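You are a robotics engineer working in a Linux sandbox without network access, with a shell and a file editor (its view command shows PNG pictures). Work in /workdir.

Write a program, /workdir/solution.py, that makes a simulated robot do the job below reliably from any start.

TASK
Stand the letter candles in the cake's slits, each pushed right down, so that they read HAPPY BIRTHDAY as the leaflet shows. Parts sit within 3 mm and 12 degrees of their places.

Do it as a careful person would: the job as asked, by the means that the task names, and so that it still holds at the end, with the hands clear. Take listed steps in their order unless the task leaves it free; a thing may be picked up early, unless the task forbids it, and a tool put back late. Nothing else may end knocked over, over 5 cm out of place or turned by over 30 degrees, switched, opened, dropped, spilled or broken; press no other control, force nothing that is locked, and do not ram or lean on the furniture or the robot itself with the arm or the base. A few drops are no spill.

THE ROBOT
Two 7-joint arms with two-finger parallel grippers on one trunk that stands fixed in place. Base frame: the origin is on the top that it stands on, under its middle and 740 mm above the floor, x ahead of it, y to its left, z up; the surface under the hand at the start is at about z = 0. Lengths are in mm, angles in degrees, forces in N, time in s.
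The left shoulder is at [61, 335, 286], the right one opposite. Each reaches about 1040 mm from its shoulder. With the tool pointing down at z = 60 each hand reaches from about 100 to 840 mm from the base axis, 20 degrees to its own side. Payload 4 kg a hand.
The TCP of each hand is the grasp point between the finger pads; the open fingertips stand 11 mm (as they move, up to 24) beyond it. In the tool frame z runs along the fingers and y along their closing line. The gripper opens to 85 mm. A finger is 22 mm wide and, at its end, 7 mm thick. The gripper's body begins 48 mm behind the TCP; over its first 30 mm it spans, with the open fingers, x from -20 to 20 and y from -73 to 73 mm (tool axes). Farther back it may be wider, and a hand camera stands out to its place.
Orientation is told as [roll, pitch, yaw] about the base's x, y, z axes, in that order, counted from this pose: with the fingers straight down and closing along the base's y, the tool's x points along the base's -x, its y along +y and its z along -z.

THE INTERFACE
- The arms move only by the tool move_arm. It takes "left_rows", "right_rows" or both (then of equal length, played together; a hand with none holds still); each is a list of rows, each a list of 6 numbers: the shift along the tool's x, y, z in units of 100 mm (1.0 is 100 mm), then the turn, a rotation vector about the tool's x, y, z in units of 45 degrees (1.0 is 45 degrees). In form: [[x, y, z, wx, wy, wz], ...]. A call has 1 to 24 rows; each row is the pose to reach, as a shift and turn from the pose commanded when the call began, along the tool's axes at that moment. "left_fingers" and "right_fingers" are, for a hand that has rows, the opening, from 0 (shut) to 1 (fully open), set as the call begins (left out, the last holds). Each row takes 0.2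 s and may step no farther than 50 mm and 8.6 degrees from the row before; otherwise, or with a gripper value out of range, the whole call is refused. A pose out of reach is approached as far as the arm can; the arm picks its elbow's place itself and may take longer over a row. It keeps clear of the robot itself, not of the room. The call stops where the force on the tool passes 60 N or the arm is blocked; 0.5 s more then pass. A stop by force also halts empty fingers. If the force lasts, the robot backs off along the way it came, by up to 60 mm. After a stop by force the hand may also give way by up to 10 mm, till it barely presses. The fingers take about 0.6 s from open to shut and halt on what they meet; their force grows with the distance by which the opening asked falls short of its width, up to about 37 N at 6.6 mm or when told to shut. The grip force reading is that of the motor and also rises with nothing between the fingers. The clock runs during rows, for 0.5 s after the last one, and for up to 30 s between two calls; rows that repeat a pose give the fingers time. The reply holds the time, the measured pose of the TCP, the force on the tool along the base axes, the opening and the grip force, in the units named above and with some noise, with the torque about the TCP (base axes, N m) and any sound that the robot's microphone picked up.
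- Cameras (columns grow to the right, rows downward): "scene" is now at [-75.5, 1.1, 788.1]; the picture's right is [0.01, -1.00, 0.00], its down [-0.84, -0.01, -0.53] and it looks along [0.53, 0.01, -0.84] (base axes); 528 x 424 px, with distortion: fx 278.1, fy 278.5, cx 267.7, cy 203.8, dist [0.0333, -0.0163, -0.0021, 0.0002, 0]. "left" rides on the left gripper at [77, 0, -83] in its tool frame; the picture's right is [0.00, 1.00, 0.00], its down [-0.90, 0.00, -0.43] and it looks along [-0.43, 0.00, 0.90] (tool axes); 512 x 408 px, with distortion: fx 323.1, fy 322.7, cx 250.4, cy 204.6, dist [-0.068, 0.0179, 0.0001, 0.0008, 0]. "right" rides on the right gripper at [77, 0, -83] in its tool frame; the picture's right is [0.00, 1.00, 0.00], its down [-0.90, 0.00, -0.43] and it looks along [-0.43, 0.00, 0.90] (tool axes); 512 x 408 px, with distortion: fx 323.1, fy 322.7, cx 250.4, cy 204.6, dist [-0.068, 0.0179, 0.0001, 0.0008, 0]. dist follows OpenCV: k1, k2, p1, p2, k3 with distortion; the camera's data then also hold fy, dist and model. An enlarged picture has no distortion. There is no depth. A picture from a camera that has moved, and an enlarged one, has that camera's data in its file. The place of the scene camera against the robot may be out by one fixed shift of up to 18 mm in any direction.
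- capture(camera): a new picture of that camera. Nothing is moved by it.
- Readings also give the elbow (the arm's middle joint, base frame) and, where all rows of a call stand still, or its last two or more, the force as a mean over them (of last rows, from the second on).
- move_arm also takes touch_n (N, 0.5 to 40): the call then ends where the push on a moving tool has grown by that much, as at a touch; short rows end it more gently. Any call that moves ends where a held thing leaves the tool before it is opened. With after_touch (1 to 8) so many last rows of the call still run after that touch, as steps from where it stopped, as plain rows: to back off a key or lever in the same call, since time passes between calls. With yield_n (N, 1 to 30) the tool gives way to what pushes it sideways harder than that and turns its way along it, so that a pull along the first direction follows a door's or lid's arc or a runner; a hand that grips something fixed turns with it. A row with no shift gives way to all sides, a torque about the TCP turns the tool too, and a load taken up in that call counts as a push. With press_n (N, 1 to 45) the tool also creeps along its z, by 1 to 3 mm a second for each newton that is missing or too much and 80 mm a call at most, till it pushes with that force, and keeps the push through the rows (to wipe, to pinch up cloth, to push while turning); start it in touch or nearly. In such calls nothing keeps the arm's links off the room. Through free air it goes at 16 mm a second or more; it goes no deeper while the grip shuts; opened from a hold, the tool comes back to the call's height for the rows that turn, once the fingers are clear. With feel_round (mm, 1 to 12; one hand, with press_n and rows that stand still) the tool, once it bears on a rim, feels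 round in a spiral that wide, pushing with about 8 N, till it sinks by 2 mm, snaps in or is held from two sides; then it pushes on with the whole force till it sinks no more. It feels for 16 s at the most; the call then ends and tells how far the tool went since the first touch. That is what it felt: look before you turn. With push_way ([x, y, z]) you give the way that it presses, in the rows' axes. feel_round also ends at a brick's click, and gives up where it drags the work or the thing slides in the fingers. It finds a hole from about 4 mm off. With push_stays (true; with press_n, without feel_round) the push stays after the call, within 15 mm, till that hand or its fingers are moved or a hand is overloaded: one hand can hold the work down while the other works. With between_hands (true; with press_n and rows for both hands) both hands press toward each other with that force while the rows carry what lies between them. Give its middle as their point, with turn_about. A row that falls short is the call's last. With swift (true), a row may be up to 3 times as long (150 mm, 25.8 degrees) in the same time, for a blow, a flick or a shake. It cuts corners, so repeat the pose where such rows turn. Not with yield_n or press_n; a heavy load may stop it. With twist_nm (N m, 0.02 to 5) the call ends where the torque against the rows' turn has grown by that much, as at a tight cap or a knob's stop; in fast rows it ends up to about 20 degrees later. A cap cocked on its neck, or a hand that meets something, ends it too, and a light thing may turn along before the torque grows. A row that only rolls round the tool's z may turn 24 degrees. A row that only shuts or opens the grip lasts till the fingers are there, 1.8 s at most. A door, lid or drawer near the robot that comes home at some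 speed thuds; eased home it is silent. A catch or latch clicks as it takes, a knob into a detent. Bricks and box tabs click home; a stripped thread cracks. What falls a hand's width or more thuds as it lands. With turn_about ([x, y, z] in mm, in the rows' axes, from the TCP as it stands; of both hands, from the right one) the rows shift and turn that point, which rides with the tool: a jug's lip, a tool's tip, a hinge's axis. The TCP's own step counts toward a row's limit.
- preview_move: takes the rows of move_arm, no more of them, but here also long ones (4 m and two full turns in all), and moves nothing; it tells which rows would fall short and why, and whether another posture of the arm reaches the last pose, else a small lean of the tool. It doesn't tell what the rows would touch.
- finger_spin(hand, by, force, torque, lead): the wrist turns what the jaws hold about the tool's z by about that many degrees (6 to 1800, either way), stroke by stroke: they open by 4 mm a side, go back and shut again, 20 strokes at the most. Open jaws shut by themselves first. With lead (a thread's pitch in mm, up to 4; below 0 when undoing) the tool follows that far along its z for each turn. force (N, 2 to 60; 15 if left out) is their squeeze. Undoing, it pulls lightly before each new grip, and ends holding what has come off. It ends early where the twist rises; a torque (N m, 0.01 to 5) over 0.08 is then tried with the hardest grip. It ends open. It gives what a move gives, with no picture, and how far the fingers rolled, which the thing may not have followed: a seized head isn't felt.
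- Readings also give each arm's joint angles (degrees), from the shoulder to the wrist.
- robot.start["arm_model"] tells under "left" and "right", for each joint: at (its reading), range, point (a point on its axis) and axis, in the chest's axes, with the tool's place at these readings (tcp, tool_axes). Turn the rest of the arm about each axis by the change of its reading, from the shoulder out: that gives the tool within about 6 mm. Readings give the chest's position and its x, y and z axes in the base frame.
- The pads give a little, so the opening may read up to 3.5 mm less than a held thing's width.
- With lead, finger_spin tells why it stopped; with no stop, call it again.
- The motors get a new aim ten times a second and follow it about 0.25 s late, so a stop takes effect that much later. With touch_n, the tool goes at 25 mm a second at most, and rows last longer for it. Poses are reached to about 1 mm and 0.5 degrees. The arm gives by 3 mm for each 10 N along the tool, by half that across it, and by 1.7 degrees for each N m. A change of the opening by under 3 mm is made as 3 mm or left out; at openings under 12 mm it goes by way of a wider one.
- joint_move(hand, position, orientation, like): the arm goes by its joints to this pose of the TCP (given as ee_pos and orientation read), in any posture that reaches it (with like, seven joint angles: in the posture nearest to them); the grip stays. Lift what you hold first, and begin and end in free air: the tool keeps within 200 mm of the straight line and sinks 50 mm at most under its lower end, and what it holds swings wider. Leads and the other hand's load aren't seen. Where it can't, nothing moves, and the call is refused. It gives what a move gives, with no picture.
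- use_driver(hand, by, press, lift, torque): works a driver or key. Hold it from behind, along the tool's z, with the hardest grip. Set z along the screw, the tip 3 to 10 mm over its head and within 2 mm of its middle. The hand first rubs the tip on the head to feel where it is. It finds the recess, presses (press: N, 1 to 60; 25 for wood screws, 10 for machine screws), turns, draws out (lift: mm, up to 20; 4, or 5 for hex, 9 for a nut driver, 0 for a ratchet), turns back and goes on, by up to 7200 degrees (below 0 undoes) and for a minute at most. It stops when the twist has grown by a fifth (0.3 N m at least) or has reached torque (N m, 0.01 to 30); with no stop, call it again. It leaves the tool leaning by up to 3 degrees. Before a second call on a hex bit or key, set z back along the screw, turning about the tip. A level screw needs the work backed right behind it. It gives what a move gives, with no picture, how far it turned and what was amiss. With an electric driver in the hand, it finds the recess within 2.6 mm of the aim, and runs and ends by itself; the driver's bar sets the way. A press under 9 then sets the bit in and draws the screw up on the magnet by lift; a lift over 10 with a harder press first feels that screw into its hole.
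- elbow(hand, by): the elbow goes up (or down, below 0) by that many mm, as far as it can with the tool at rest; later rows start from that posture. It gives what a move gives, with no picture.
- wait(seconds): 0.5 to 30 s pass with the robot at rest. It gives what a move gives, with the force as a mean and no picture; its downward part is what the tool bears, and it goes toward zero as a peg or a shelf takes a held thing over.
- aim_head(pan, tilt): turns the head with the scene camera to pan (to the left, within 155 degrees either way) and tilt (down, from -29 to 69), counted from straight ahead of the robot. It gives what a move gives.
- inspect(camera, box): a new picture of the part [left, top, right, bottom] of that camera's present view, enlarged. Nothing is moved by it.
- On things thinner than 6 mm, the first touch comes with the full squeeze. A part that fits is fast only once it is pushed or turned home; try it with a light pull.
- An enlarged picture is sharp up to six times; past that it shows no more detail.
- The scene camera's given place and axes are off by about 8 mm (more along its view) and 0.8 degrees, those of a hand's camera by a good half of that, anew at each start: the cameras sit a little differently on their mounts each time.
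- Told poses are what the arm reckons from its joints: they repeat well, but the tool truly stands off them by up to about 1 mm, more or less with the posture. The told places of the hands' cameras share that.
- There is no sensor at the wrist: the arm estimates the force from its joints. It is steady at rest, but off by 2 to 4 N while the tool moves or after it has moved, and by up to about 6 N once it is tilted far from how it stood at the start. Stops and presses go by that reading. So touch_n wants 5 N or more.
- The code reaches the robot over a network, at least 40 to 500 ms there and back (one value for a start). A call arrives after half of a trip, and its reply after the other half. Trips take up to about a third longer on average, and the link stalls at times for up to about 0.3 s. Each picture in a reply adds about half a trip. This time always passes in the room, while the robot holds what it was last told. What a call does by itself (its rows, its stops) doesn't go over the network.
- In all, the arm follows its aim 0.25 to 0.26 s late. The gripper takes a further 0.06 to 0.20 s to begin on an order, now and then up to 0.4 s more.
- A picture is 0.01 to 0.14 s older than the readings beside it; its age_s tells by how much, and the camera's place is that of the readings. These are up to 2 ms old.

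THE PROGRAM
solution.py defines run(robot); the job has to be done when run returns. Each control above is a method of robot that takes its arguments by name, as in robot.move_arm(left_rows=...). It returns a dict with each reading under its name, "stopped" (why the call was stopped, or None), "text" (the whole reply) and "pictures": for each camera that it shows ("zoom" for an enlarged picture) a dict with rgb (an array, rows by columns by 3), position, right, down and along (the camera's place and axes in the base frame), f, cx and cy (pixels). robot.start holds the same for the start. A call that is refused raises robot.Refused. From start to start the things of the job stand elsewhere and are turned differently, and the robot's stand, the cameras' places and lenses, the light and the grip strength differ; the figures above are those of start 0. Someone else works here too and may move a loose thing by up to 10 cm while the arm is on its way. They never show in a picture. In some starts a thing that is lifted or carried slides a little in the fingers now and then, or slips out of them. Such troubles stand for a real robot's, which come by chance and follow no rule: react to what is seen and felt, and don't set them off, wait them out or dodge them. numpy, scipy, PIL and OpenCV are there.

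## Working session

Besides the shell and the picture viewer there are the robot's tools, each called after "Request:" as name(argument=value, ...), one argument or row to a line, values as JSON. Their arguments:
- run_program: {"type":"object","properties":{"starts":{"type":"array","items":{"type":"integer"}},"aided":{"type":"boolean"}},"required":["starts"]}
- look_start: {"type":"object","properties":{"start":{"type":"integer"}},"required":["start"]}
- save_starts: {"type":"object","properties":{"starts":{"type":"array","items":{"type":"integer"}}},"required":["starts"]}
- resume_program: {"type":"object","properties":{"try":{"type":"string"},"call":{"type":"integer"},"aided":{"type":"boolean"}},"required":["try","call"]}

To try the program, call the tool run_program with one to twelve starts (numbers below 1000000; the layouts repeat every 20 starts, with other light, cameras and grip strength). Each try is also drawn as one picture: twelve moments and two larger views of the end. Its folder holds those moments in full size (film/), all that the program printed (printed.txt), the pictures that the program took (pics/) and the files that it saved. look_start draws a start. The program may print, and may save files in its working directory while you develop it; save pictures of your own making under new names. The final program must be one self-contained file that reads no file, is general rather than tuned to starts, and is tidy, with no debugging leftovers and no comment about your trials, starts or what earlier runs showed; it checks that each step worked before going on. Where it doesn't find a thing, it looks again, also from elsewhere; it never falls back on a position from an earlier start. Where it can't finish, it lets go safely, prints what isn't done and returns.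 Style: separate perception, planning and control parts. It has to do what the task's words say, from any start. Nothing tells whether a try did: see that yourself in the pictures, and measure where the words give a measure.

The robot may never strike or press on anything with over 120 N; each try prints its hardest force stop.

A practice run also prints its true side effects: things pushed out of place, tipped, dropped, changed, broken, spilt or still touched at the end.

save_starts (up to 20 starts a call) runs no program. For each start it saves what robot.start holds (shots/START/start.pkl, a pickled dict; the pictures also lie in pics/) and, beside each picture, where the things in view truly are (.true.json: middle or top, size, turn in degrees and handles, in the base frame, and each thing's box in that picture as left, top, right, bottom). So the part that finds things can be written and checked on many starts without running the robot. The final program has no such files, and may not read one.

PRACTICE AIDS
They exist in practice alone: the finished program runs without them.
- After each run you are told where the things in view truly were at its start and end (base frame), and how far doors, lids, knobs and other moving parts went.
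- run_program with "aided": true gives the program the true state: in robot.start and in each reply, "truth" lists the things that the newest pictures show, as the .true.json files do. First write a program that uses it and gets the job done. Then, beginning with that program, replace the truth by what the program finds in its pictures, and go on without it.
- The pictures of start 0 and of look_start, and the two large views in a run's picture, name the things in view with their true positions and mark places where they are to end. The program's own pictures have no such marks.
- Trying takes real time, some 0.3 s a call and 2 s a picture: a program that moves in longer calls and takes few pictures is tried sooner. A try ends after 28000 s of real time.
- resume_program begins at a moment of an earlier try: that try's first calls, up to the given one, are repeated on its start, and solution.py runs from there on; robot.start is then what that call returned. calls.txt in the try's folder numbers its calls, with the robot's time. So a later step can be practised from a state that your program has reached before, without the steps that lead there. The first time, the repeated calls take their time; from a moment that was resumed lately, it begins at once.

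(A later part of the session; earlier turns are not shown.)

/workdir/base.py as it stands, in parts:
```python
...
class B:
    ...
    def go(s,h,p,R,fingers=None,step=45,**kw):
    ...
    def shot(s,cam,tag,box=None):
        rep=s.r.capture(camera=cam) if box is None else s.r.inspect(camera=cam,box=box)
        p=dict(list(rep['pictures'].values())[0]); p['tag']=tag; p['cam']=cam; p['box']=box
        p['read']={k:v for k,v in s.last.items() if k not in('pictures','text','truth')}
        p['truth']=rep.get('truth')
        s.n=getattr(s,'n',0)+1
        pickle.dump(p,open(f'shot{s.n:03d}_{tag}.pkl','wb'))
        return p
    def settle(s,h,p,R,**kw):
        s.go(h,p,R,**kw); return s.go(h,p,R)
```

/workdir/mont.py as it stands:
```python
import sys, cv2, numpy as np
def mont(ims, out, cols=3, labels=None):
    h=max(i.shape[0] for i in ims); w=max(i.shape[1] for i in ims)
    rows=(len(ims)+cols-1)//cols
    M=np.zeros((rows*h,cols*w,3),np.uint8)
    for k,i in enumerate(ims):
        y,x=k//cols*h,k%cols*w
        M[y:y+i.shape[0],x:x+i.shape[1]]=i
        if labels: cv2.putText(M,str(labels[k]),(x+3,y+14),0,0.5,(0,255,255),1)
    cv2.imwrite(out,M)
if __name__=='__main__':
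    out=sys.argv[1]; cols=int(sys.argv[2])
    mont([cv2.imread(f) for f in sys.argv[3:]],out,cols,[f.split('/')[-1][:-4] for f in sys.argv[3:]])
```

```bash
cd /workdir; cut -c1-220 runs/004_start0/printed.txt | head -16; ls runs/004_start0
```

```text
go right [ 400 -330  280] -> [400.4, -330.4, 280.1] [-0.2, 0.1, -60.1] J [-47.3, 13.0, -56.5, 103.4, 11.5, 70.0, 107.3] F [0.0, -0.3, -0.1] gap 85.2 0.1 t 2.2 None [] 2.31
go left [447. -11. 200.] -> [446.6, -10.5, 199.9] [0.0, 0.0, 0.0] J [25.7, 35.8, -26.7, 80.7, 16.5, 67.4, 125.6] F [0.1, 1.0, -0.3] gap 85.2 0.0 t 4.3 None [] 2.19
go left [435.3 -39.3 180. ] -> [435.2, -39.6, 180.3] [-0.1, 0.0, -45.1] J [24.4, 40.7, -36.2, 79.6, 24.6, 67.6, 161.8] F [0.3, -0.3, -0.5] gap 85.2 0.1 t 7.1 None [] 2.59
go left [407. -31. 170.] -> [407.2, -30.8, 169.7] [-0.1, 0.0, -89.9] J [9.0, 64.8, -88.5, 85.7, 64.7, 90.5, 175.5] F [0.3, 0.5, 0.9] gap 85.2 0.0 t 9.2 None [] 2.14
go left [392.9 -25.1 200. ] -> [403.4, -30.5, 175.9] [0.1, -0.1, -98.9] J [14.7, 84.0, -117.2, 86.2, 85.4, 117.3, 175.5] F [0.2, 0.0, -0.9] gap 85.2 0.1 t 10.7 None [] 1.6
go left [387. -11. 170.] -> [402.5, -29.3, 176.0] [0.2, 0.1, -98.8] J [14.6, 84.0, -117.1, 86.5, 85.2, 117.4, 175.2] F [0.5, -0.5, -0.4] gap 85.2 0.1 t 11.7 None [] 1.12
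go left [388.2 -11.  176.8] -> [401.6, -29.3, 176.1] [0.2, 0.1, -99.3] J [14.7, 84.0, -117.1, 86.6, 85.2, 117.4, 175.5] F [0.6, -0.8, -1.1] gap 85.2 0.0 t 12.7 None [] 1.01
go left [387. -11. 170.] -> [400.9, -28.8, 175.7] [0.2, 0.1, -99.3] J [14.6, 84.0, -117.1, 86.8, 85.0, 117.3, 175.3] F [0.8, -0.2, -0.7] gap 85.2 0.0 t 13.7 None [] 1.08
go left [392.9   3.1 200. ] -> [399.8, -28.7, 175.8] [0.3, -0.4, -99.8] J [14.3, 84.1, -117.3, 87.4, 85.0, 117.0, 175.5] F [-0.1, -0.6, -0.4] gap 85.2 0.0 t 14.7 None [] 1.2
go left [407.   9. 150.] -> [398.7, -27.8, 175.8] [0.3, -0.4, -99.8] J [14.2, 84.1, -117.3, 87.7, 84.9, 117.0, 175.3] F [0.7, 0.0, 0.6] gap 85.2 0.2 t 15.7 None [] 1.15
go left [392.9 -25.1 170. ] -> [397.7, -28.0, 174.6] [0.3, -0.4, -100.3] J [14.2, 84.2, -117.3, 87.9, 84.8, 116.9, 175.6] F [0.3, -0.6, 0.4] gap 85.2 0.1 t 16.7 None [] 0.98
go left [380 280 200] -> [379.4, 273.7, 200.4] [0.2, 0.0, -91.9] J [-29.6, 80.5, -126.9, 116.0, 62.8, 117.4, 175.6] F [0.6, -1.2, -1.3] gap 85.2 0.0 t 18.9 None [] 2.4
go left [387. 341. 110.] -> [378.2, 278.2, 192.0] [0.3, 0.3, -92.0] J [-30.2, 81.4, -126.5, 117.3, 63.4, 117.2, 175.6] F [0.6, 0.4, -0.2] gap 29.2 0.1 t 20.5 None [] 1.65
go left [387. 341.  80.] -> [378.3, 287.9, 172.7] [0.3, 0.2, -91.4] J [-31.8, 83.9, -125.4, 119.4, 65.4, 116.9, 176.0] F [-0.3, 0.0, 1.0] gap 29.2 0.0 t 21.7 None [] 0.98
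go left [387. 341.  80.] -> [377.3, 292.8, 162.7] [0.8, 0.2, -91.4] J [-32.2, 85.6, -125.6, 121.1, 66.5, 117.5, 175.5] F [-0.1, 0.0, 0.4] gap 29.2 0.1 t 22.6 None [] 0.97
go left [387. 341.  80.] -> [376.3, 297.0, 152.9] [0.8, 0.3, -90.9] J [-33.0, 86.7, -124.9, 122.3, 67.5, 117.2, 175.4] F [1.6, -0.2, 0.0] gap 0.0 26.5 t 24.1 None [] 1.55
calls.txt
film
film.png
pics
printed.txt
shot001_cal.pkl
shot002_cal.pkl
shot003_cal.pkl
shot004_cal.pkl
shot005_cal.pkl
shot006_cal.pkl
shot007_cal.pkl
shot008_cal.pkl
shot009_cal.pkl
shot010_cal.pkl
shot011_blk.pkl
shot012_above.pkl
shot013_abovez.pkl
shot014_above2.pkl
shot015_shut.pkl
shot016_shut.pkl
shot017_down.pkl
shot018_grip.pkl
shot019_grip.pkl
shot020_held.pkl
shot021_heldz.pkl
shot022_held.pkl
shot023_other.pkl
shot024_held.pkl
shot025_held.pkl
solution.py
```

```bash
cd /workdir; cat > kin.py <<'EOF'
import numpy as np, pickle, json
from scipy.spatial.transform import Rotation as Rot
R0=np.diag([-1.,1.,-1.])
def rot(rpy): return Rot.from_euler('xyz',rpy,degrees=True).as_matrix()@R0
def rod(a,t):
    K=np.array([[0,-a[2],a[1]],[a[2],0,-a[0]],[-a[1],a[0],0]])
    return np.eye(3)+np.sin(t)*K+(1-np.cos(t))*K@K
class Chain:
    def __init__(s,start,h):
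        m=start['arm_model'][h]; C=np.array(start['chest axes']).T; c=np.array(start['chest position'])
        s.at=np.array(m['at']); s.rng=np.array(m['range'])
        s.pt=np.array(m['point'])@C.T+c; s.ax=np.array(m['axis'])@C.T
        s.ax/=np.linalg.norm(s.ax,axis=1)[:,None]
        s.tcp=C@np.array(m['tcp'])+c; s.R=C@np.array(m['tool_axes']).T
    def fk(s,q):
        R=np.eye(3); t=np.zeros(3); P=[];A=[]
        for i in range(7):
            P.append(R@s.pt[i]+t); A.append(R@s.ax[i])
            Ri=rod(s.ax[i],np.radians(q[i]-s.at[i]))
            t=t+R@(s.pt[i]-Ri@s.pt[i]); R=R@Ri
        return R@s.tcp+t,R@s.R,np.array(P),np.array(A)
def truth(i):
    th={}
    for c in ['scene','left','right']:
        for t in json.load(open(f'shots/{i}/pics/000_{c}.true.json'))['things']:
            if 'size' in t: th[(t['name'],tuple(t['centre']))]=t
    return list(th.values())
if __name__=='__main__':
    np.set_printoptions(precision=2,suppress=True)
    s=pickle.load(open('shots/0/start.pkl','rb'))
    for h in('left','right'):
        c=Chain(s,h); p,R,P,A=c.fk(np.zeros(7)); print(h,p,R,P,A,sep='\n')
    c=Chain(s,'left'); print(c.fk([9.0, 64.8, -88.5, 85.7, 64.7, 90.5, 175.5])[:2])
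    for i in range(20):
        out=[]
        for t in truth(i):
            if 'letter' in t['name']:
                x,y,_=t['centre']
                d=[np.linalg.norm(np.array([x,y,58+310])-[60,sy,286]) for sy in (330,-330)]
                if min(d)<265: out.append('%s %d/%d'%(t['name'][:3],*d))
        print(i,out)
EOF
python3 kin.py
```

```text
left
[  59.86  328.6  1330.6 ]
[[-1.  0.  0.]
 [-0. -1. -0.]
 [ 0. -0.  1.]]
[[  59.87  329.92  157.6 ]
 [  59.83  335.26  285.9 ]
 [  59.86  341.68  496.37]
 [  59.83  335.34  706.65]
 [  59.81  328.9   915.1 ]
 [  59.81  328.75 1021.1 ]
 [  59.87  328.61 1188.5 ]]
[[ 0.  0. -1.]
 [-0.  1.  0.]
 [ 0.  0.  1.]
 [-0.  1.  0.]
 [ 0. -0.  1.]
 [-0.  1.  0.]
 [ 0. -0.  1.]]
right
[  60.07 -328.94 1330.56]
[[-1.  0. -0.]
 [-0. -1. -0.]
 [-0. -0.  1.]]
[[  60.13 -330.08  157.6 ]
 [  60.17 -335.41  285.9 ]
 [  60.08 -341.82  496.27]
 [  60.07 -335.51  706.74]
 [  60.15 -329.11  915.19]
 [  60.1  -328.96 1021.06]
 [  60.08 -328.84 1188.56]]
[[ 0.  0.  1.]
 [-0.  1.  0.]
 [ 0. -0. -1.]
 [-0.  1.  0.]
 [ 0.  0. -1.]
 [-0.  1.  0.]
 [ 0.  0. -1.]]
(array([407.35, -30.55, 169.69]), array([[-0.,  1., -0.],
       [ 1.,  0.,  0.],
       [ 0., -0., -1.]]))
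0 ['red 260/721', 'blu 261/680', 'gre 676/261']
1 ['blu 252/719', 'ora 245/676', 'tea 598/262', 'gre 638/246']
2 ['red 251/675', 'blu 258/634', 'tea 707/254', 'gre 747/256']
3 ['red 245/761', 'yel 238/719', 'pin 239/677', 'red 175/739', 'blu 165/696', 'ora 167/654', 'yel 593/240', 'whi 636/233', 'ora 724/245', 'tea 590/170', 'gre 634/161']
4 ['red 261/721', 'blu 263/681', 'gre 686/261']
5 ['red 250/762', 'yel 243/720', 'pin 243/679', 'gre 251/638', 'red 180/742', 'blu 170/699', 'ora 171/657', 'yel 581/246', 'whi 625/235', 'pur 667/232', 'ora 710/237', 'tea 573/179', 'gre 617/164']
6 ['blu 250/724', 'ora 244/681', 'tea 631/263', 'gre 674/258']
7 ['red 210/704', 'blu 211/662', 'ora 221/621', 'tea 605/214', 'gre 647/199']
8 ['red 245/668', 'yel 255/627', 'red 173/645', 'blu 187/603', 'ora 210/561', 'yel 685/221', 'whi 728/226', 'pur 770/238', 'ora 813/258', 'tea 670/149', 'gre 714/156']
9 ['red 206/658', 'blu 212/614', 'ora 228/572', 'tea 661/233', 'gre 698/219']
10 ['red 236/652', 'yel 248/610', 'red 165/632', 'blu 182/589', 'ora 207/547', 'yel 693/237', 'whi 733/235', 'pur 773/241', 'ora 814/254', 'tea 663/166', 'gre 704/162']
11 ['red 231/611', 'blu 251/570', 'tea 748/211', 'gre 790/225']
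12 ['red 214/718', 'blu 215/677', 'ora 225/636', 'tea 656/194', 'gre 699/202']
13 ['red 243/760', 'yel 241/721', 'pin 246/680', 'gre 258/642', 'red 172/732', 'blu 168/691', 'ora 174/650', 'yel 588/239', 'whi 630/225', 'pur 673/219', 'ora 716/222', 'tea 572/176', 'gre 616/156']
14 ['red 245/649', 'blu 261/609', 'tea 689/242', 'gre 730/241']
15 ['red 239/729', 'yel 241/689', 'pin 252/650', 'red 166/701', 'blu 170/660', 'ora 184/618', 'yel 625/219', 'whi 668/212', 'pur 710/214', 'ora 752/224', 'tea 611/152', 'gre 655/141']
16 ['red 249/748', 'blu 249/708', 'ora 256/669', 'tea 607/261', 'gre 651/258']
17 ['blu 264/736', 'ora 253/693', 'tea 628/260', 'gre 669/249']
18 ['red 260/616']
19 ['red 252/618', 'red 182/603', 'blu 201/560', 'ora 228/516', 'yel 714/226', 'whi 755/230', 'pur 796/242', 'ora 837/261', 'tea 688/154', 'gre 730/160']
```

```bash
cd /workdir; cat >> base.py <<'EOF'
    def jm(s,h,p,R,sw=0):
        q=ik(h,np.array(p,float),R,sw)
        o=Rot.from_matrix(R@R0).as_euler('xyz',degrees=True)
        t=time.time()
        try:
            rep=s.up(s.r.joint_move(hand=h,position=[float(x) for x in p],orientation=[float(x) for x in o],like=[float(x) for x in q]))
        except s.r.Refused as e:
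            print('REFUSED',h,p,o,np.round(q),e); return None
        print('jm',h,np.round(p,1),np.round(o,1),np.round(q),'->',rep[h+'_ee_pos'],rep[h+'_orientation'],'J',rep[h+'_joint angles'],'F',rep[h+'_contact_force'],'t',rep['time'],rep['stopped'],round(time.time()-t,2))
        return rep
def Rz(a): return Rot.from_euler('z',a,degrees=True).as_matrix()
def Ry(a): return Rot.from_euler('y',a,degrees=True).as_matrix()
def zyz(M):
    a=np.degrees(np.arctan2(M[1,2],M[0,2])); b=np.degrees(np.arccos(np.clip(M[2,2],-1,1))); c=np.degrees(np.arctan2(M[2,1],-M[2,0]))
    w=lambda x:(x+180)%360-180
    return np.array([a,b,c]),np.array([w(a+180),-b,w(c+180)])
def ik(h,p,R,sw=0):
    sg=1 if h=='left' else -1
    S=np.array([60,330*sg,286.]); W=p-309.5*R[:,2]; L1,L2=420.8,314.4
    d=np.linalg.norm(W-S); n=(W-S)/d
    a=(L1**2-L2**2+d*d)/(2*d); r=np.sqrt(max(L1**2-a*a,1))
    up=np.array([0,0,1.])-n*n[2]; up/=np.linalg.norm(up); side=np.cross(up,n)*sg
    E=S+a*n+r*(np.cos(np.radians(sw))*up+np.sin(np.radians(sw))*side)
    u=(E-S)/np.linalg.norm(E-S); f=(W-E)/np.linalg.norm(W-E); y=np.cross(u,f); y/=np.linalg.norm(y)
    R3=np.c_[np.cross(y,u),y,u]; t4=np.degrees(np.arccos(u@f))
    t1=min(zyz(R3),key=lambda t:abs(t[2]))
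    t5=min(zyz((R3@Ry(t4)).T@R@np.diag([-1,-1,1])),key=lambda t:abs(t[0]))
    return np.r_[t1,t4,t5]*np.array([-sg,1,sg,1,sg,1,sg])
EOF
cat > e2.py <<'EOF'
def run(robot):
    b=B(robot)
    b.jm('right',[200,-650,330],rot([0,0,-150]))
    c=np.array([407,-11,0])
    for rpy,z,back in (([0,0,0],200,40),([0,0,45],180,40),([0,0,90],170,20),([0,0,135],200,20),([0,0,180],170,20),([0,-20,180],170,20),([20,0,180],170,20),([0,0,225],200,20),([0,0,270],150,20),([-20,0,135],170,20)):
        R=rot(rpy)
        b.jm('left',c+[0,0,z]-R[:,0]*back,R)
        b.shot('left','cal')
    b.jm('left',[380,280,200],rot([0,0,88]))
    b.shot('left','blk')
    p=np.array([387,341,0.]); R=rot([0,0,88])
    b.go('left',p+[0,0,110],R,fingers=0.35)
    b.shot('left','above')
    b.shot('left','abovez',[186,150,316,254])
    b.go('left',p+[0,0,90],R)
    b.go('left',p+[0,0,90],R)
    b.shot('left','above2')
    b.go('left',p+[0,0,90],R,fingers=0)
    b.shot('left','shut')
    b.shot('scene','shut',[125,170,213,241])
    b.go('left',p+[0,0,90],R,fingers=0.3)
    b.settle('left',p+[0,0,62],R)
    b.shot('left','down')
    b.go('left',p+[0,0,62],R,fingers=0)
    b.go('left',p+[0,0,62],R)
    b.shot('left','grip')
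    b.shot('scene','grip',[125,170,213,241])
    for z in (64,67,72,78,90):
        b.go('left',p+[0,0,z],R)
    b.go('left',p+[0,0,150],R)
    b.shot('left','held')
    b.shot('left','heldz',[186,200,316,304])
    b.shot('scene','held',[115,150,203,221])
    b.jm('left',[430,130,200],rot([0,0,180]))
    b.jm('right',[430,-200,220],rot([0,0,-100]))
    b.jm('right',[430,-10,150],rot([0,-50,90]),40)
    b.shot('right','other')
    b.shot('left','held')
    b.shot('scene','held')
EOF
cat base.py e2.py > solution.py; python3 -c "
from base import *
import kin
s=pickle.load(open('shots/0/start.pkl','rb'))
for h in ('left','right'):
    c=kin.Chain(s,h)
    for sw in (0,30):
        R=rot([10,-20,100]); q=ik(h,np.array([400,20,100.]),R,sw); p,RR,P,A=c.fk(q); print(q.round(),p.round(),(RR-R).round(2).max(),P[3].round())
"
```

```text
[44. 49. -0. 76.  3. 78. 32.] [399.  19. 100.] -0.0 [289. 112. 564.]
[ 26.  54. -38.  76.  28.  83.  12.] [396.  23. 106.] -0.0 [367. 190. 538.]
[ 32.  39.  -0.  97. -29.  50. -90.] [399.  21. 100.] -0.0 [ 288. -194.  612.]
[   6.   46.  -43.   97.   10.   46. -124.] [394.  17. 106.] -0.0 [ 360. -305.  580.]
```

Request:
run_program(
  starts=[0],
  aided=true,
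)

```text
start 0: the program ran to its end; ended at 82 s after 55 calls; force stops 0; side effects: lc candle9 is still touched; picture: runs/005_start0/film.png
truly, at the start (base frame, mm): birthday cake middle [407.0, -11.0, 34.0], turned -85.0 degrees; red letter candle middle [387.0, 341.0, 34.0], turned -92.0 degrees; yellow letter candle middle [386.0, 297.0, 34.0], turned -92.0 degrees; pink letter candle middle [384.0, 253.0, 34.0], turned -92.0 degrees; green letter candle middle [383.0, 209.0, 34.0], turned -92.0 degrees; red letter candle middle [307.0, 343.0, 34.0], turned -92.0 degrees; blue letter candle middle [306.0, 299.0, 34.0], turned -92.0 degrees; orange letter candle middle [304.0, 256.0, 34.0], turned -92.0 degrees; yellow letter candle middle [393.0, -268.0, 34.0], turned -102.0 degrees; white letter candle middle [384.0, -312.0, 34.0], turned -102.0 degrees; purple letter candle middle [375.0, -355.0, 34.0], turned -102.0 degrees; orange letter candle middle [366.0, -398.0, 34.0], turned -102.0 degrees; teal letter candle middle [315.0, -252.0, 34.0], turned -102.0 degrees; green letter candle middle [306.0, -295.0, 34.0], turned -102.0 degrees; candle leaflet middle [637.0, 207.0, 133.0], turned -90.0 degrees; beech candle block middle [345.0, 276.0, 14.0], turned -92.0 degrees
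truly, at the end (base frame, mm): birthday cake middle [407.0, -11.0, 34.0], turned -85.0 degrees; red letter candle middle [430.0, 130.0, 172.0], turned 0.0 degrees; yellow letter candle middle [386.0, 298.0, 34.0], turned -92.0 degrees; pink letter candle middle [384.0, 253.0, 34.0], turned -92.0 degrees; green letter candle middle [383.0, 210.0, 34.0], turned -92.0 degrees; red letter candle middle [307.0, 344.0, 34.0], turned -92.0 degrees; blue letter candle middle [306.0, 299.0, 34.0], turned -91.0 degrees; orange letter candle middle [304.0, 256.0, 34.0], turned -92.0 degrees; yellow letter candle middle [393.0, -268.0, 34.0], turned -102.0 degrees; white letter candle middle [384.0, -312.0, 34.0], turned -102.0 degrees; purple letter candle middle [375.0, -355.0, 34.0], turned -102.0 degrees; orange letter candle middle [366.0, -398.0, 34.0], turned -102.0 degrees; teal letter candle middle [315.0, -252.0, 34.0], turned -102.0 degrees; green letter candle middle [306.0, -295.0, 34.0], turned -102.0 degrees; candle leaflet middle [637.0, 207.0, 133.0], turned -90.0 degrees; beech candle block middle [345.0, 277.0, 14.0], turned -92.0 degrees
26.1, -1.0, 30.2, 95.3] F [0.4, 0.6, 0.2] gap 0.0 26.5 t 51.1 None [] 1.51
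go left [387. 341.  90.] -> [386.8, 341.9, 90.1] [0.0, -0.4, 88.4] J [-0.5, 23.6, 1.7, 126.3, -0.5, 30.1, 94.2] F [0.6, -0.3, -1.0] gap 26.0 0.1 t 52.8 None [] 1.45
go left [387. 341.  62.] -> [386.2, 340.1, 62.0] [0.0, 0.1, 87.9] J [-1.5, 27.9, 0.7, 127.8, -0.9, 24.4, 95.1] F [1.1, -1.3, -0.4] gap 26.0 0.1 t 53.6 None [] 0.94
go left [387. 341.  62.] -> [387.2, 341.3, 62.0] [-0.1, 0.1, 87.9] J [-1.8, 27.9, 0.7, 127.6, -0.9, 24.4, 95.3] F [0.4, -1.1, -0.7] gap 26.0 0.0 t 54.5 None [] 0.89
go left [387. 341.  62.] -> [387.6, 341.2, 62.0] [0.0, 0.1, 87.9] J [-1.8, 27.9, 0.7, 127.6, -0.9, 24.5, 95.3] F [0.6, 0.1, -0.5] gap 8.1 36.7 t 56.0 None [] 2.31
go left [387. 341.  62.] -> [387.1, 341.2, 62.0] [-0.2, 0.1, 87.9] J [-1.8, 27.8, 0.6, 127.8, -0.9, 24.2, 95.3] F [2.2, 1.0, -0.6] gap 8.1 36.8 t 56.8 None [] 2.01
go left [387. 341.  64.] -> [386.7, 340.7, 63.7] [0.3, -0.4, 88.4] J [-0.6, 27.7, 1.5, 127.3, -0.6, 25.3, 94.0] F [1.2, 0.9, 0.6] gap 8.1 36.8 t 57.9 None [] 2.13
go left [387. 341.  67.] -> [386.5, 340.7, 66.6] [-0.2, 0.1, 87.9] J [-1.7, 27.1, 0.6, 127.7, -0.9, 25.1, 95.1] F [0.3, 0.5, -0.3] gap 8.1 36.5 t 58.9 None [] 2.11
go left [387. 341.  72.] -> [387.8, 340.4, 72.7] [-0.1, 0.1, 87.9] J [-1.7, 26.2, 0.6, 127.1, -0.8, 26.5, 95.0] F [0.0, 0.8, -0.4] gap 8.1 36.7 t 59.7 None [] 2.14
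go left [387. 341.  78.] -> [387.0, 341.6, 77.9] [0.3, 0.1, 87.9] J [-1.9, 25.6, 0.6, 126.5, -0.7, 28.2, 95.1] F [0.0, -0.4, -0.5] gap 8.1 36.7 t 60.5 None [] 2.14
go left [387. 341.  90.] -> [386.4, 340.8, 90.4] [-0.2, 0.0, 88.3] J [-1.6, 23.5, 0.7, 126.4, -0.6, 29.9, 94.5] F [0.2, -0.3, -0.6] gap 8.1 36.7 t 61.3 None [] 1.44
go left [387. 341. 150.] -> [387.6, 341.5, 150.2] [-0.1, -0.1, 88.1] J [-1.7, 15.7, 0.5, 121.6, 0.0, 42.6, 94.1] F [0.4, 0.2, 0.0] gap 8.1 36.9 t 62.3 None [] 1.88
jm left [430 130 200] [  0.   0. 180.] [ 28.  22.   0. 101.  -0.  58. -28.] -> [429.7, 130.1, 200.2] [-0.2, 0.0, 179.9] J [29.4, 21.5, 1.3, 100.6, -0.3, 57.9, -27.8] F [0.8, 0.7, -0.6] t 69.8 None 12.06
jm right [ 430 -200  220] [   0.    0. -100.] [ 19.  17.  -0. 104.  -0.  60.  61.] -> [430.0, -199.4, 219.9] [0.0, 0.0, -100.2] J [19.7, 16.7, 0.6, 103.7, -0.2, 59.5, 60.7] F [1.6, -1.0, 2.9] t 74.4 None 7.56
jm right [430 -10 150] [  0. -50.  90.] [-25.  49. -57. 119. -33.  16. -74.] -> [429.7, -10.0, 149.6] [0.3, -49.7, 90.0] J [-23.3, 49.8, -54.9, 117.4, -34.1, 16.5, -72.1] F [0.9, -1.8, -0.3] t 81.9 None 12.2
```

```bash
cd /workdir; cut -c1-220 runs/005_start0/printed.txt | head -13; cat > show.py <<'EOF'
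import sys,glob,pickle,cv2
from mont import mont
d=sys.argv[1]; cols=int(sys.argv[2]); ims=[];lab=[]
for n in sys.argv[3:]:
    f=glob.glob(f'{d}/shot{int(n):03d}_*.pkl')[0]; p=pickle.load(open(f,'rb'))
    ims.append(p['rgb'][:,:,::-1]); lab.append(f.split('/')[-1][4:-4])
mont(ims,'my/a.png',cols,lab)
EOF
python3 show.py runs/005_start0 4 11 12 14 15 16 17 18 19 20 21 22 23
```

```text
jm right [ 200 -650  330] [   0.    0. -150.] [-66.   6.   0.  96.  -0.  78.  96.] -> [200.1, -649.7, 330.2] [0.1, 0.2, -150.1] J [-69.5, 5.7, -3.1, 96.2, 0.1, 78.1, 96.3] F [1.0, 0.7, 0.8] t 4.0 None 5.2
jm left [447. -11. 200.] [0. 0. 0.] [ 41.  33.  -0.  81.   0.  66. 139.] -> [447.1, -11.4, 199.6] [0.0, -0.1, 0.2] J [41.7, 33.0, 0.7, 81.4, -0.4, 65.5, 138.8] F [0.1, 0.1, 0.4] t 6.4 None 3.49
jm left [435.3  17.3 180. ] [ 0.  0. 45.] [40. 31.  0. 89. -0. 60. 95.] -> [435.1, 17.2, 180.2] [0.1, -0.1, 44.9] J [39.8, 31.0, 0.1, 88.9, 0.1, 60.2, 95.4] F [0.7, -0.8, 0.2] t 9.6 None 4.46
jm left [407.   9. 170.] [ 0.  0. 90.] [43. 30.  0. 93. -0. 57. 47.] -> [407.0, 8.9, 170.3] [0.1, -0.1, 90.1] J [42.7, 29.9, 0.1, 93.0, 0.0, 57.2, 47.3] F [1.4, 0.0, 0.1] t 13.0 None 4.3
jm left [392.9   3.1 200. ] [  0.   0. 135.] [44. 27. -0. 92.  0. 61.  1.] -> [392.7, 3.3, 200.3] [0.1, 0.2, 134.9] J [44.4, 26.8, 0.3, 92.0, -0.3, 61.0, 1.1] F [1.3, 0.0, 0.3] t 16.3 None 4.07
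jm left [387. -11. 170.] [  0.   0. 180.] [ 46.  30.   0.  93.  -0.  57. -46.] -> [387.5, -10.8, 170.0] [0.1, -0.1, -179.8] J [45.9, 29.8, 0.1, 93.2, -0.2, 57.0, -45.9] F [-0.3, 0.3, -0.2] t 19.7 None 4.15
jm left [388.2 -11.  176.8] [  0. -20. 180.] [ 38.  40.   0.  76. -12.  80. -34.] -> [388.4, -11.3, 176.6] [0.0, -19.9, 179.8] J [37.7, 40.1, -0.6, 76.4, -11.9, 79.6, -34.2] F [-0.9, 0.5, -0.3] t 21.8 None 2.67
jm left [387. -11. 170.] [ 20.   0. 180.] [ 36.  24.  -0. 108. -26.  39. -16.] -> [386.6, -10.8, 170.0] [20.1, -0.1, 180.0] J [34.1, 23.8, -1.8, 108.3, -25.3, 38.8, -17.1] F [0.9, -0.3, -0.7] t 24.8 None 2.98
jm left [392.9 -25.1 200. ] [   0.    0. -135.] [ 47.  29.  -0.  88.   0.  63. -92.] -> [393.2, -24.9, 199.8] [0.2, -0.1, -135.3] J [47.4, 29.3, 1.2, 87.8, -0.7, 62.7, -90.8] F [0.1, -0.6, -0.3] t 29.6 None 4.76
jm left [407. -31. 150.] [  0.   0. -90.] [  46.   35.    0.   89.    0.   57. -136.] -> [406.9, -30.7, 149.5] [0.0, 0.1, -89.9] J [47.1, 34.5, 1.7, 89.0, -1.1, 56.6, -135.1] F [0.8, 0.9, 0.1] t 32.8 None 2.73
jm left [392.9   3.1 170. ] [-20.   0. 135.] [ 57.  32.   0.  94.  23.  61. -24.] -> [393.1, 2.7, 170.0] [-20.0, 0.1, 134.9] J [56.8, 31.8, -0.6, 93.8, 22.9, 60.8, -24.7] F [-0.6, -0.5, 0.3] t 39.3 None 6.64
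jm left [380 280 200] [ 0.  0. 88.] [  9.  10.   0. 117.  -0.  53.  83.] -> [380.2, 280.3, 199.8] [0.0, -0.1, 88.1] J [5.8, 10.3, -3.4, 117.1, 0.9, 52.7, 82.3] F [0.5, -0.5, -0.8] t 45.7 None 6.02
go left [387. 341. 110.] -> [386.8, 340.4, 109.6] [0.0, 0.1, 87.9] J [-1.1, 20.8, 1.4, 124.9, -1.0, 34.2, 95.3] F [1.0, 1.1, -0.7] gap 29.2 0.1 t 47.6 None [] 1.6
```

View /workdir/my/a.png

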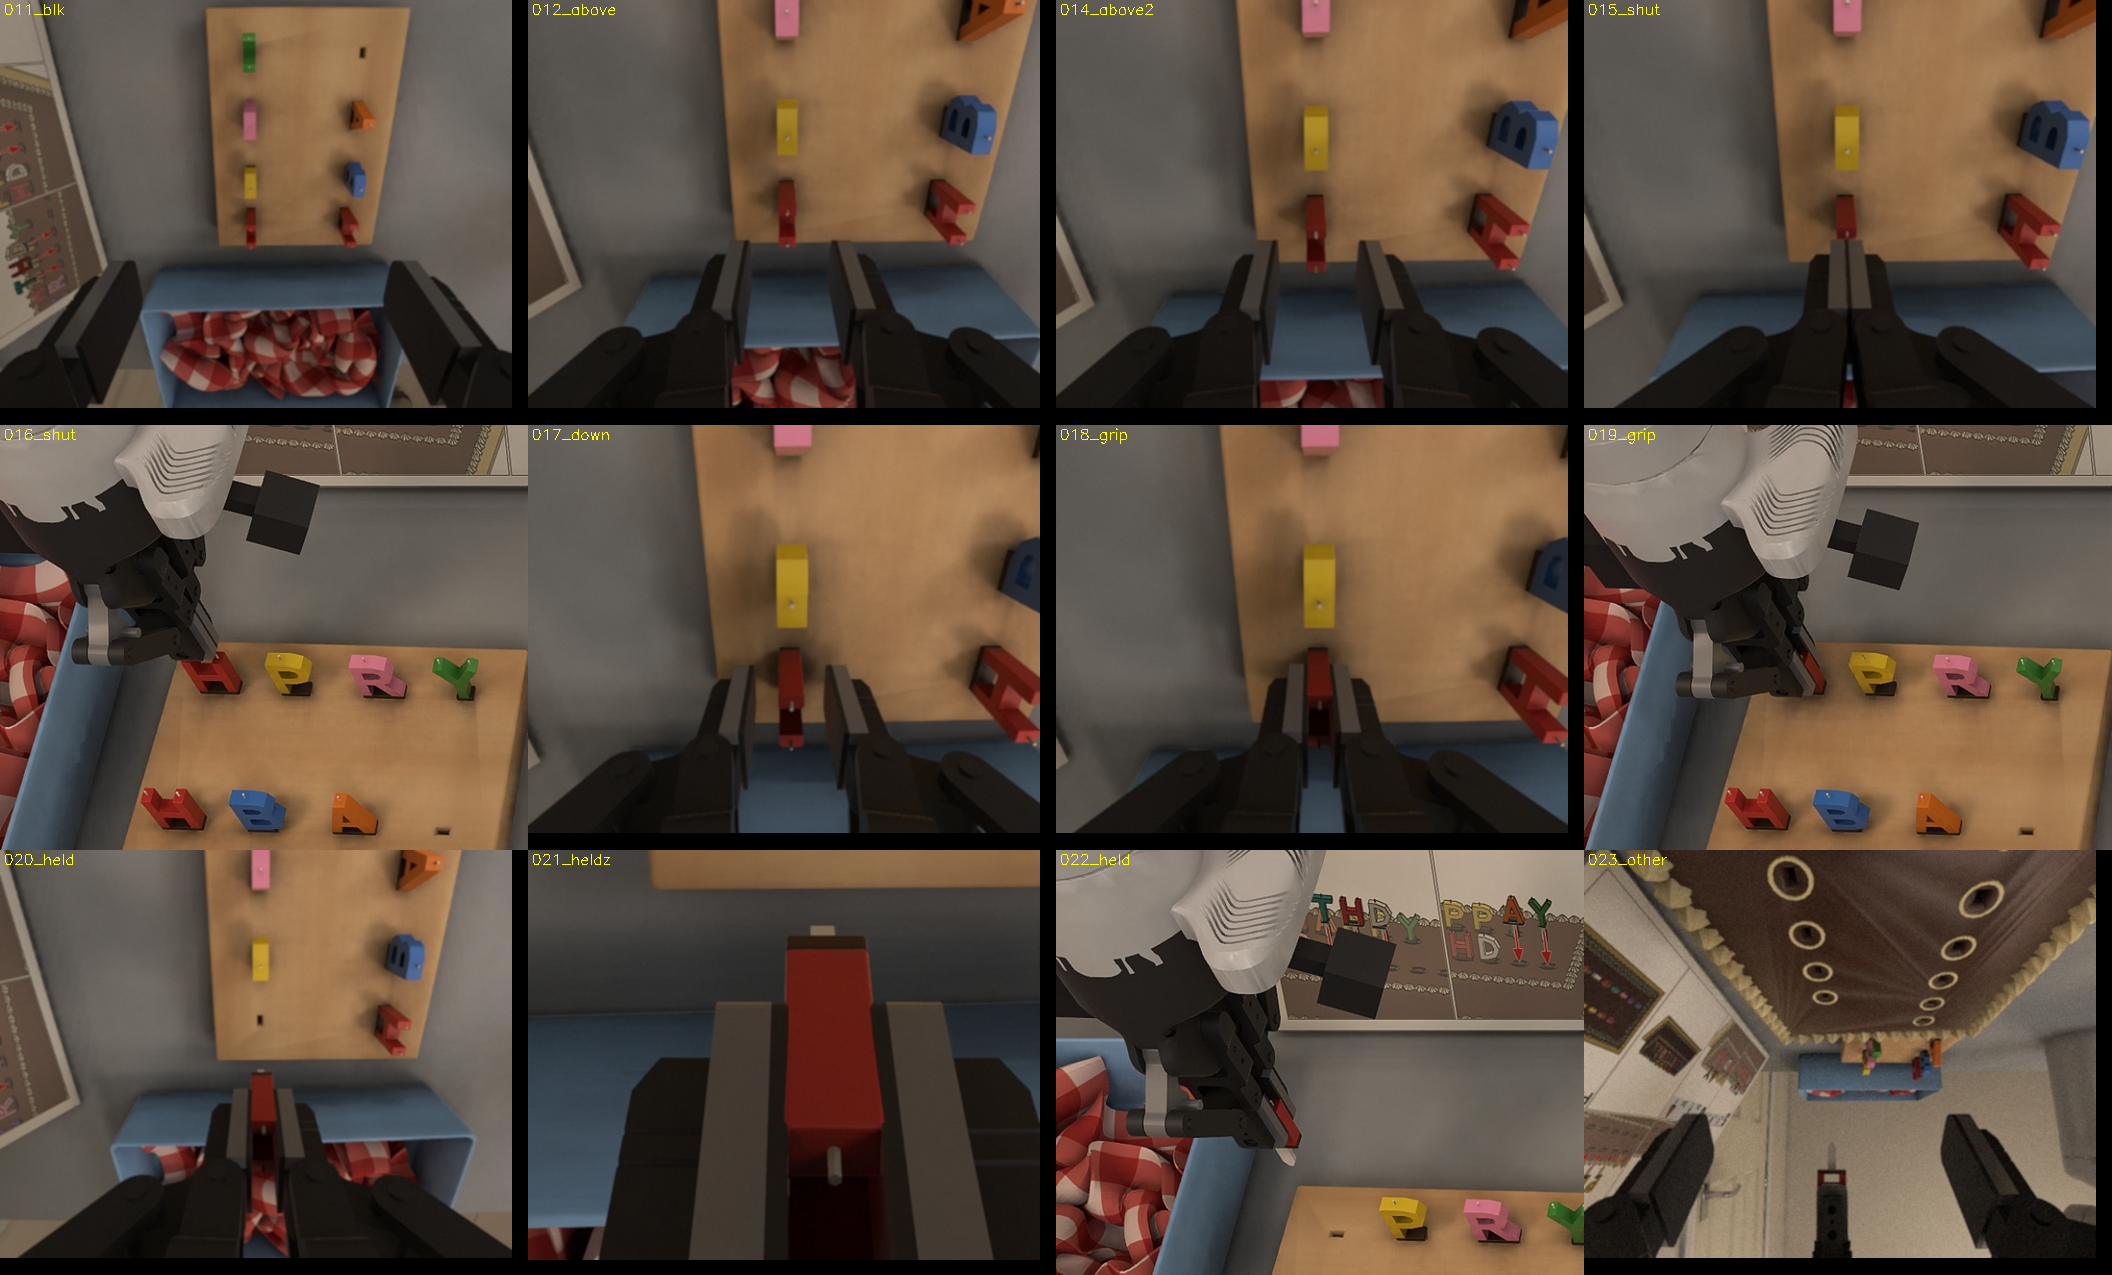

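```bash
cd /workdir; cat > geo.py <<'EOF'
import numpy as np, cv2, pickle, glob
from scipy.optimize import least_squares
from scipy.spatial.transform import Rotation as Rot
from kin import rot
def load(d,n): return pickle.load(open(glob.glob(f'{d}/shot{n:03d}_*.pkl')[0],'rb'))
def camR(p):
    M=np.c_[p['right'],p['down'],p['along']]; u,_,v=np.linalg.svd(M); return u@v
def K(p): return np.array([[p['f'],0,p['cx']],[0,p.get('fy',p['f']),p['cy']],[0,0,1]])
def D(p): return np.array(p.get('dist',np.zeros(5)),float)
def proj(p,X,C=None,R=None):
    C=p['position'] if C is None else C; R=camR(p) if R is None else R
    Y=(np.asarray(X,float).reshape(-1,3)-C)@R
    x=Y[:,0]/Y[:,2]; y=Y[:,1]/Y[:,2]; k1,k2,p1,p2,k3=D(p); r=x*x+y*y; g=1+k1*r+k2*r*r
    xd=x*g+2*p1*x*y+p2*(r+2*x*x); yd=y*g+p1*(r+2*y*y)+2*p2*x*y
    return np.c_[p['f']*xd+p['cx'],p.get('fy',p['f'])*yd+p['cy']]
def rect(p,z,c,yaw,w,h,s,C=None,R=None):
    u,v=np.meshgrid((np.arange(int(w*s))+.5)/s-w/2,h/2-(np.arange(int(h*s))+.5)/s)
    a=np.radians(yaw); X=np.c_[c[0]+np.cos(a)*u.ravel()-np.sin(a)*v.ravel(),c[1]+np.sin(a)*u.ravel()+np.cos(a)*v.ravel(),np.full(u.size,z)]
    m=proj(p,X,C,R).astype(np.float32).reshape(u.shape+(2,))
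    return cv2.remap(p['rgb'],m,None,cv2.INTER_CUBIC),X.reshape(u.shape+(3,))
EOF
cat > cal1.py <<'EOF'
from geo import *
from mont import mont
np.set_printoptions(precision=2,suppress=True,linewidth=150)
obs=[];ims=[]
P=[load('runs/005_start0',n) for n in range(1,11)]
nom=np.array([[(i-2)*30,30] for i in range(5)]+[[(i-3.5)*30,-30] for i in range(8)])
for k,p in enumerate(P):
    im,X=rect(p,62,[407,-11],-85,340,220,4)
    g=im[:,:,1].astype(np.float32); m=(g>110).astype(np.uint8)
    cs,hh=cv2.findContours(m,cv2.RETR_CCOMP,cv2.CHAIN_APPROX_NONE)
    for c,h in zip(cs,hh[0]):
        if h[3]>=0 and 100*16<cv2.contourArea(c)<300*16:
            e=cv2.fitEllipse(c); e2=cv2.fitEllipse(cs[h[3]])
            x,y=(np.array(e[0])+e2[0])/2; uv=np.array([(x+.5)/4-170,110-(y+.5)/4])
            j=np.argmin(np.linalg.norm(nom-uv,axis=1))
            W=np.array([cv2.getRectSubPix(X[:,:,i].astype(np.float32),(1,1),(x,y))[0,0] for i in range(3)])
            obs.append((k,j,proj(p,W)[0]))
            if k==0: print(uv,np.array(e[1])/4,np.array(e2[1])/4)
    ims.append(cv2.resize(im[:,:,::-1],None,fx=.4,fy=.4,interpolation=cv2.INTER_AREA))
mont(ims,'my/a.png',3)
def campose(p,x):
    Rt=rot(p['read']['left_orientation']); 
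    return p['position']+Rt@x[:3], camR(p)@Rot.from_rotvec(x[3:6],degrees=True).as_matrix()
def res(x):
    pts=np.c_[x[7:].reshape(13,2),np.full(13,x[6])]
    return np.concatenate([proj(P[k],pts[j],*campose(P[k],x))[0]-u for k,j,u in obs])
a=np.radians(-85); w=nom@np.array([[np.cos(a),np.sin(a)],[-np.sin(a),np.cos(a)]])+[407,-11]
r=least_squares(res,np.r_[np.zeros(6),62,w.ravel()])
print(len(obs),r.x[:7],np.std(r.fun))
for k in range(10): print(k,r.fun.reshape(-1,2)[[o[0]==k for o in obs]].mean(0),r.fun.reshape(-1,2)[[o[0]==k for o in obs]].std(0))
pts=r.x[7:].reshape(13,2)-[407,-11]; d=pts[12]-pts[5]; a=np.arctan2(d[1],d[0]); print(np.degrees(a))
print((pts@np.array([[np.cos(a),-np.sin(a)],[np.sin(a),np.cos(a)]])).T)
pickle.dump(r.x,open('my/cal0.pkl','wb'))
EOF
python3 cal1.py
```

```text
[-113.34  -39.03] [11.89 16.07] [14.73 18.73]
[-82.11 -38.63] [11.96 16.06] [14.5 18.8]
[-50.94 -38.27] [11.73 15.81] [14.75 18.87]
[-19.91 -37.88] [11.61 15.53] [14.92 19.01]
[ 11.04 -37.51] [11.36 15.29] [15.04 19.13]
[ 41.91 -37.11] [11.31 15.09] [15.14 19.27]
[ 72.7  -36.74] [11.28 15.04] [15.03 19.25]
[103.42 -36.33] [11.34 15.09] [14.94 19.15]
[-67.3   27.75] [11.8  15.91] [14.73 18.64]
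[-36.22  28.07] [11.86 16.17] [14.58 18.47]
[-5.18 28.38] [11.73 15.88] [14.6  18.62]
[25.73 28.61] [11.51 15.56] [14.74 18.86]
[56.56 28.92] [11.31 15.38] [15.04 18.97]
[ 38.61 102.12] [ 2.46 74.12] [ 12.36 462.43]
106 [-2.56 -4.55 -0.23  0.41 -0.2   0.07 52.22] 5.796225554238377
0 [-0.49 -2.36] [ 1.18 21.55]
1 [-0.25  2.46] [1.44 1.56]
2 [ 0.01 -0.23] [2.16 0.2 ]
3 [-0.2   0.97] [1.48 1.74]
4 [ 0.09 -0.58] [0.54 2.31]
5 [0.76 0.36] [0.47 0.34]
6 [-0.19 -0.1 ] [0.35 2.1 ]
7 [0.4  1.15] [1.64 1.34]
8 [ 0.22 -0.57] [1.97 0.64]
9 [ 0.1 -0.3] [1.56 2.03]
-84.35485428078123
[[ -64.23  -31.54    1.     34.33   66.41 -113.18  -80.76  -48.13  -15.41   17.16   49.65   82.33  114.93]
 [  34.5    34.41   34.34   38.6    34.19  -35.55  -35.74  -35.76  -35.48  -35.48  -35.42  -35.55  -35.55]]
```

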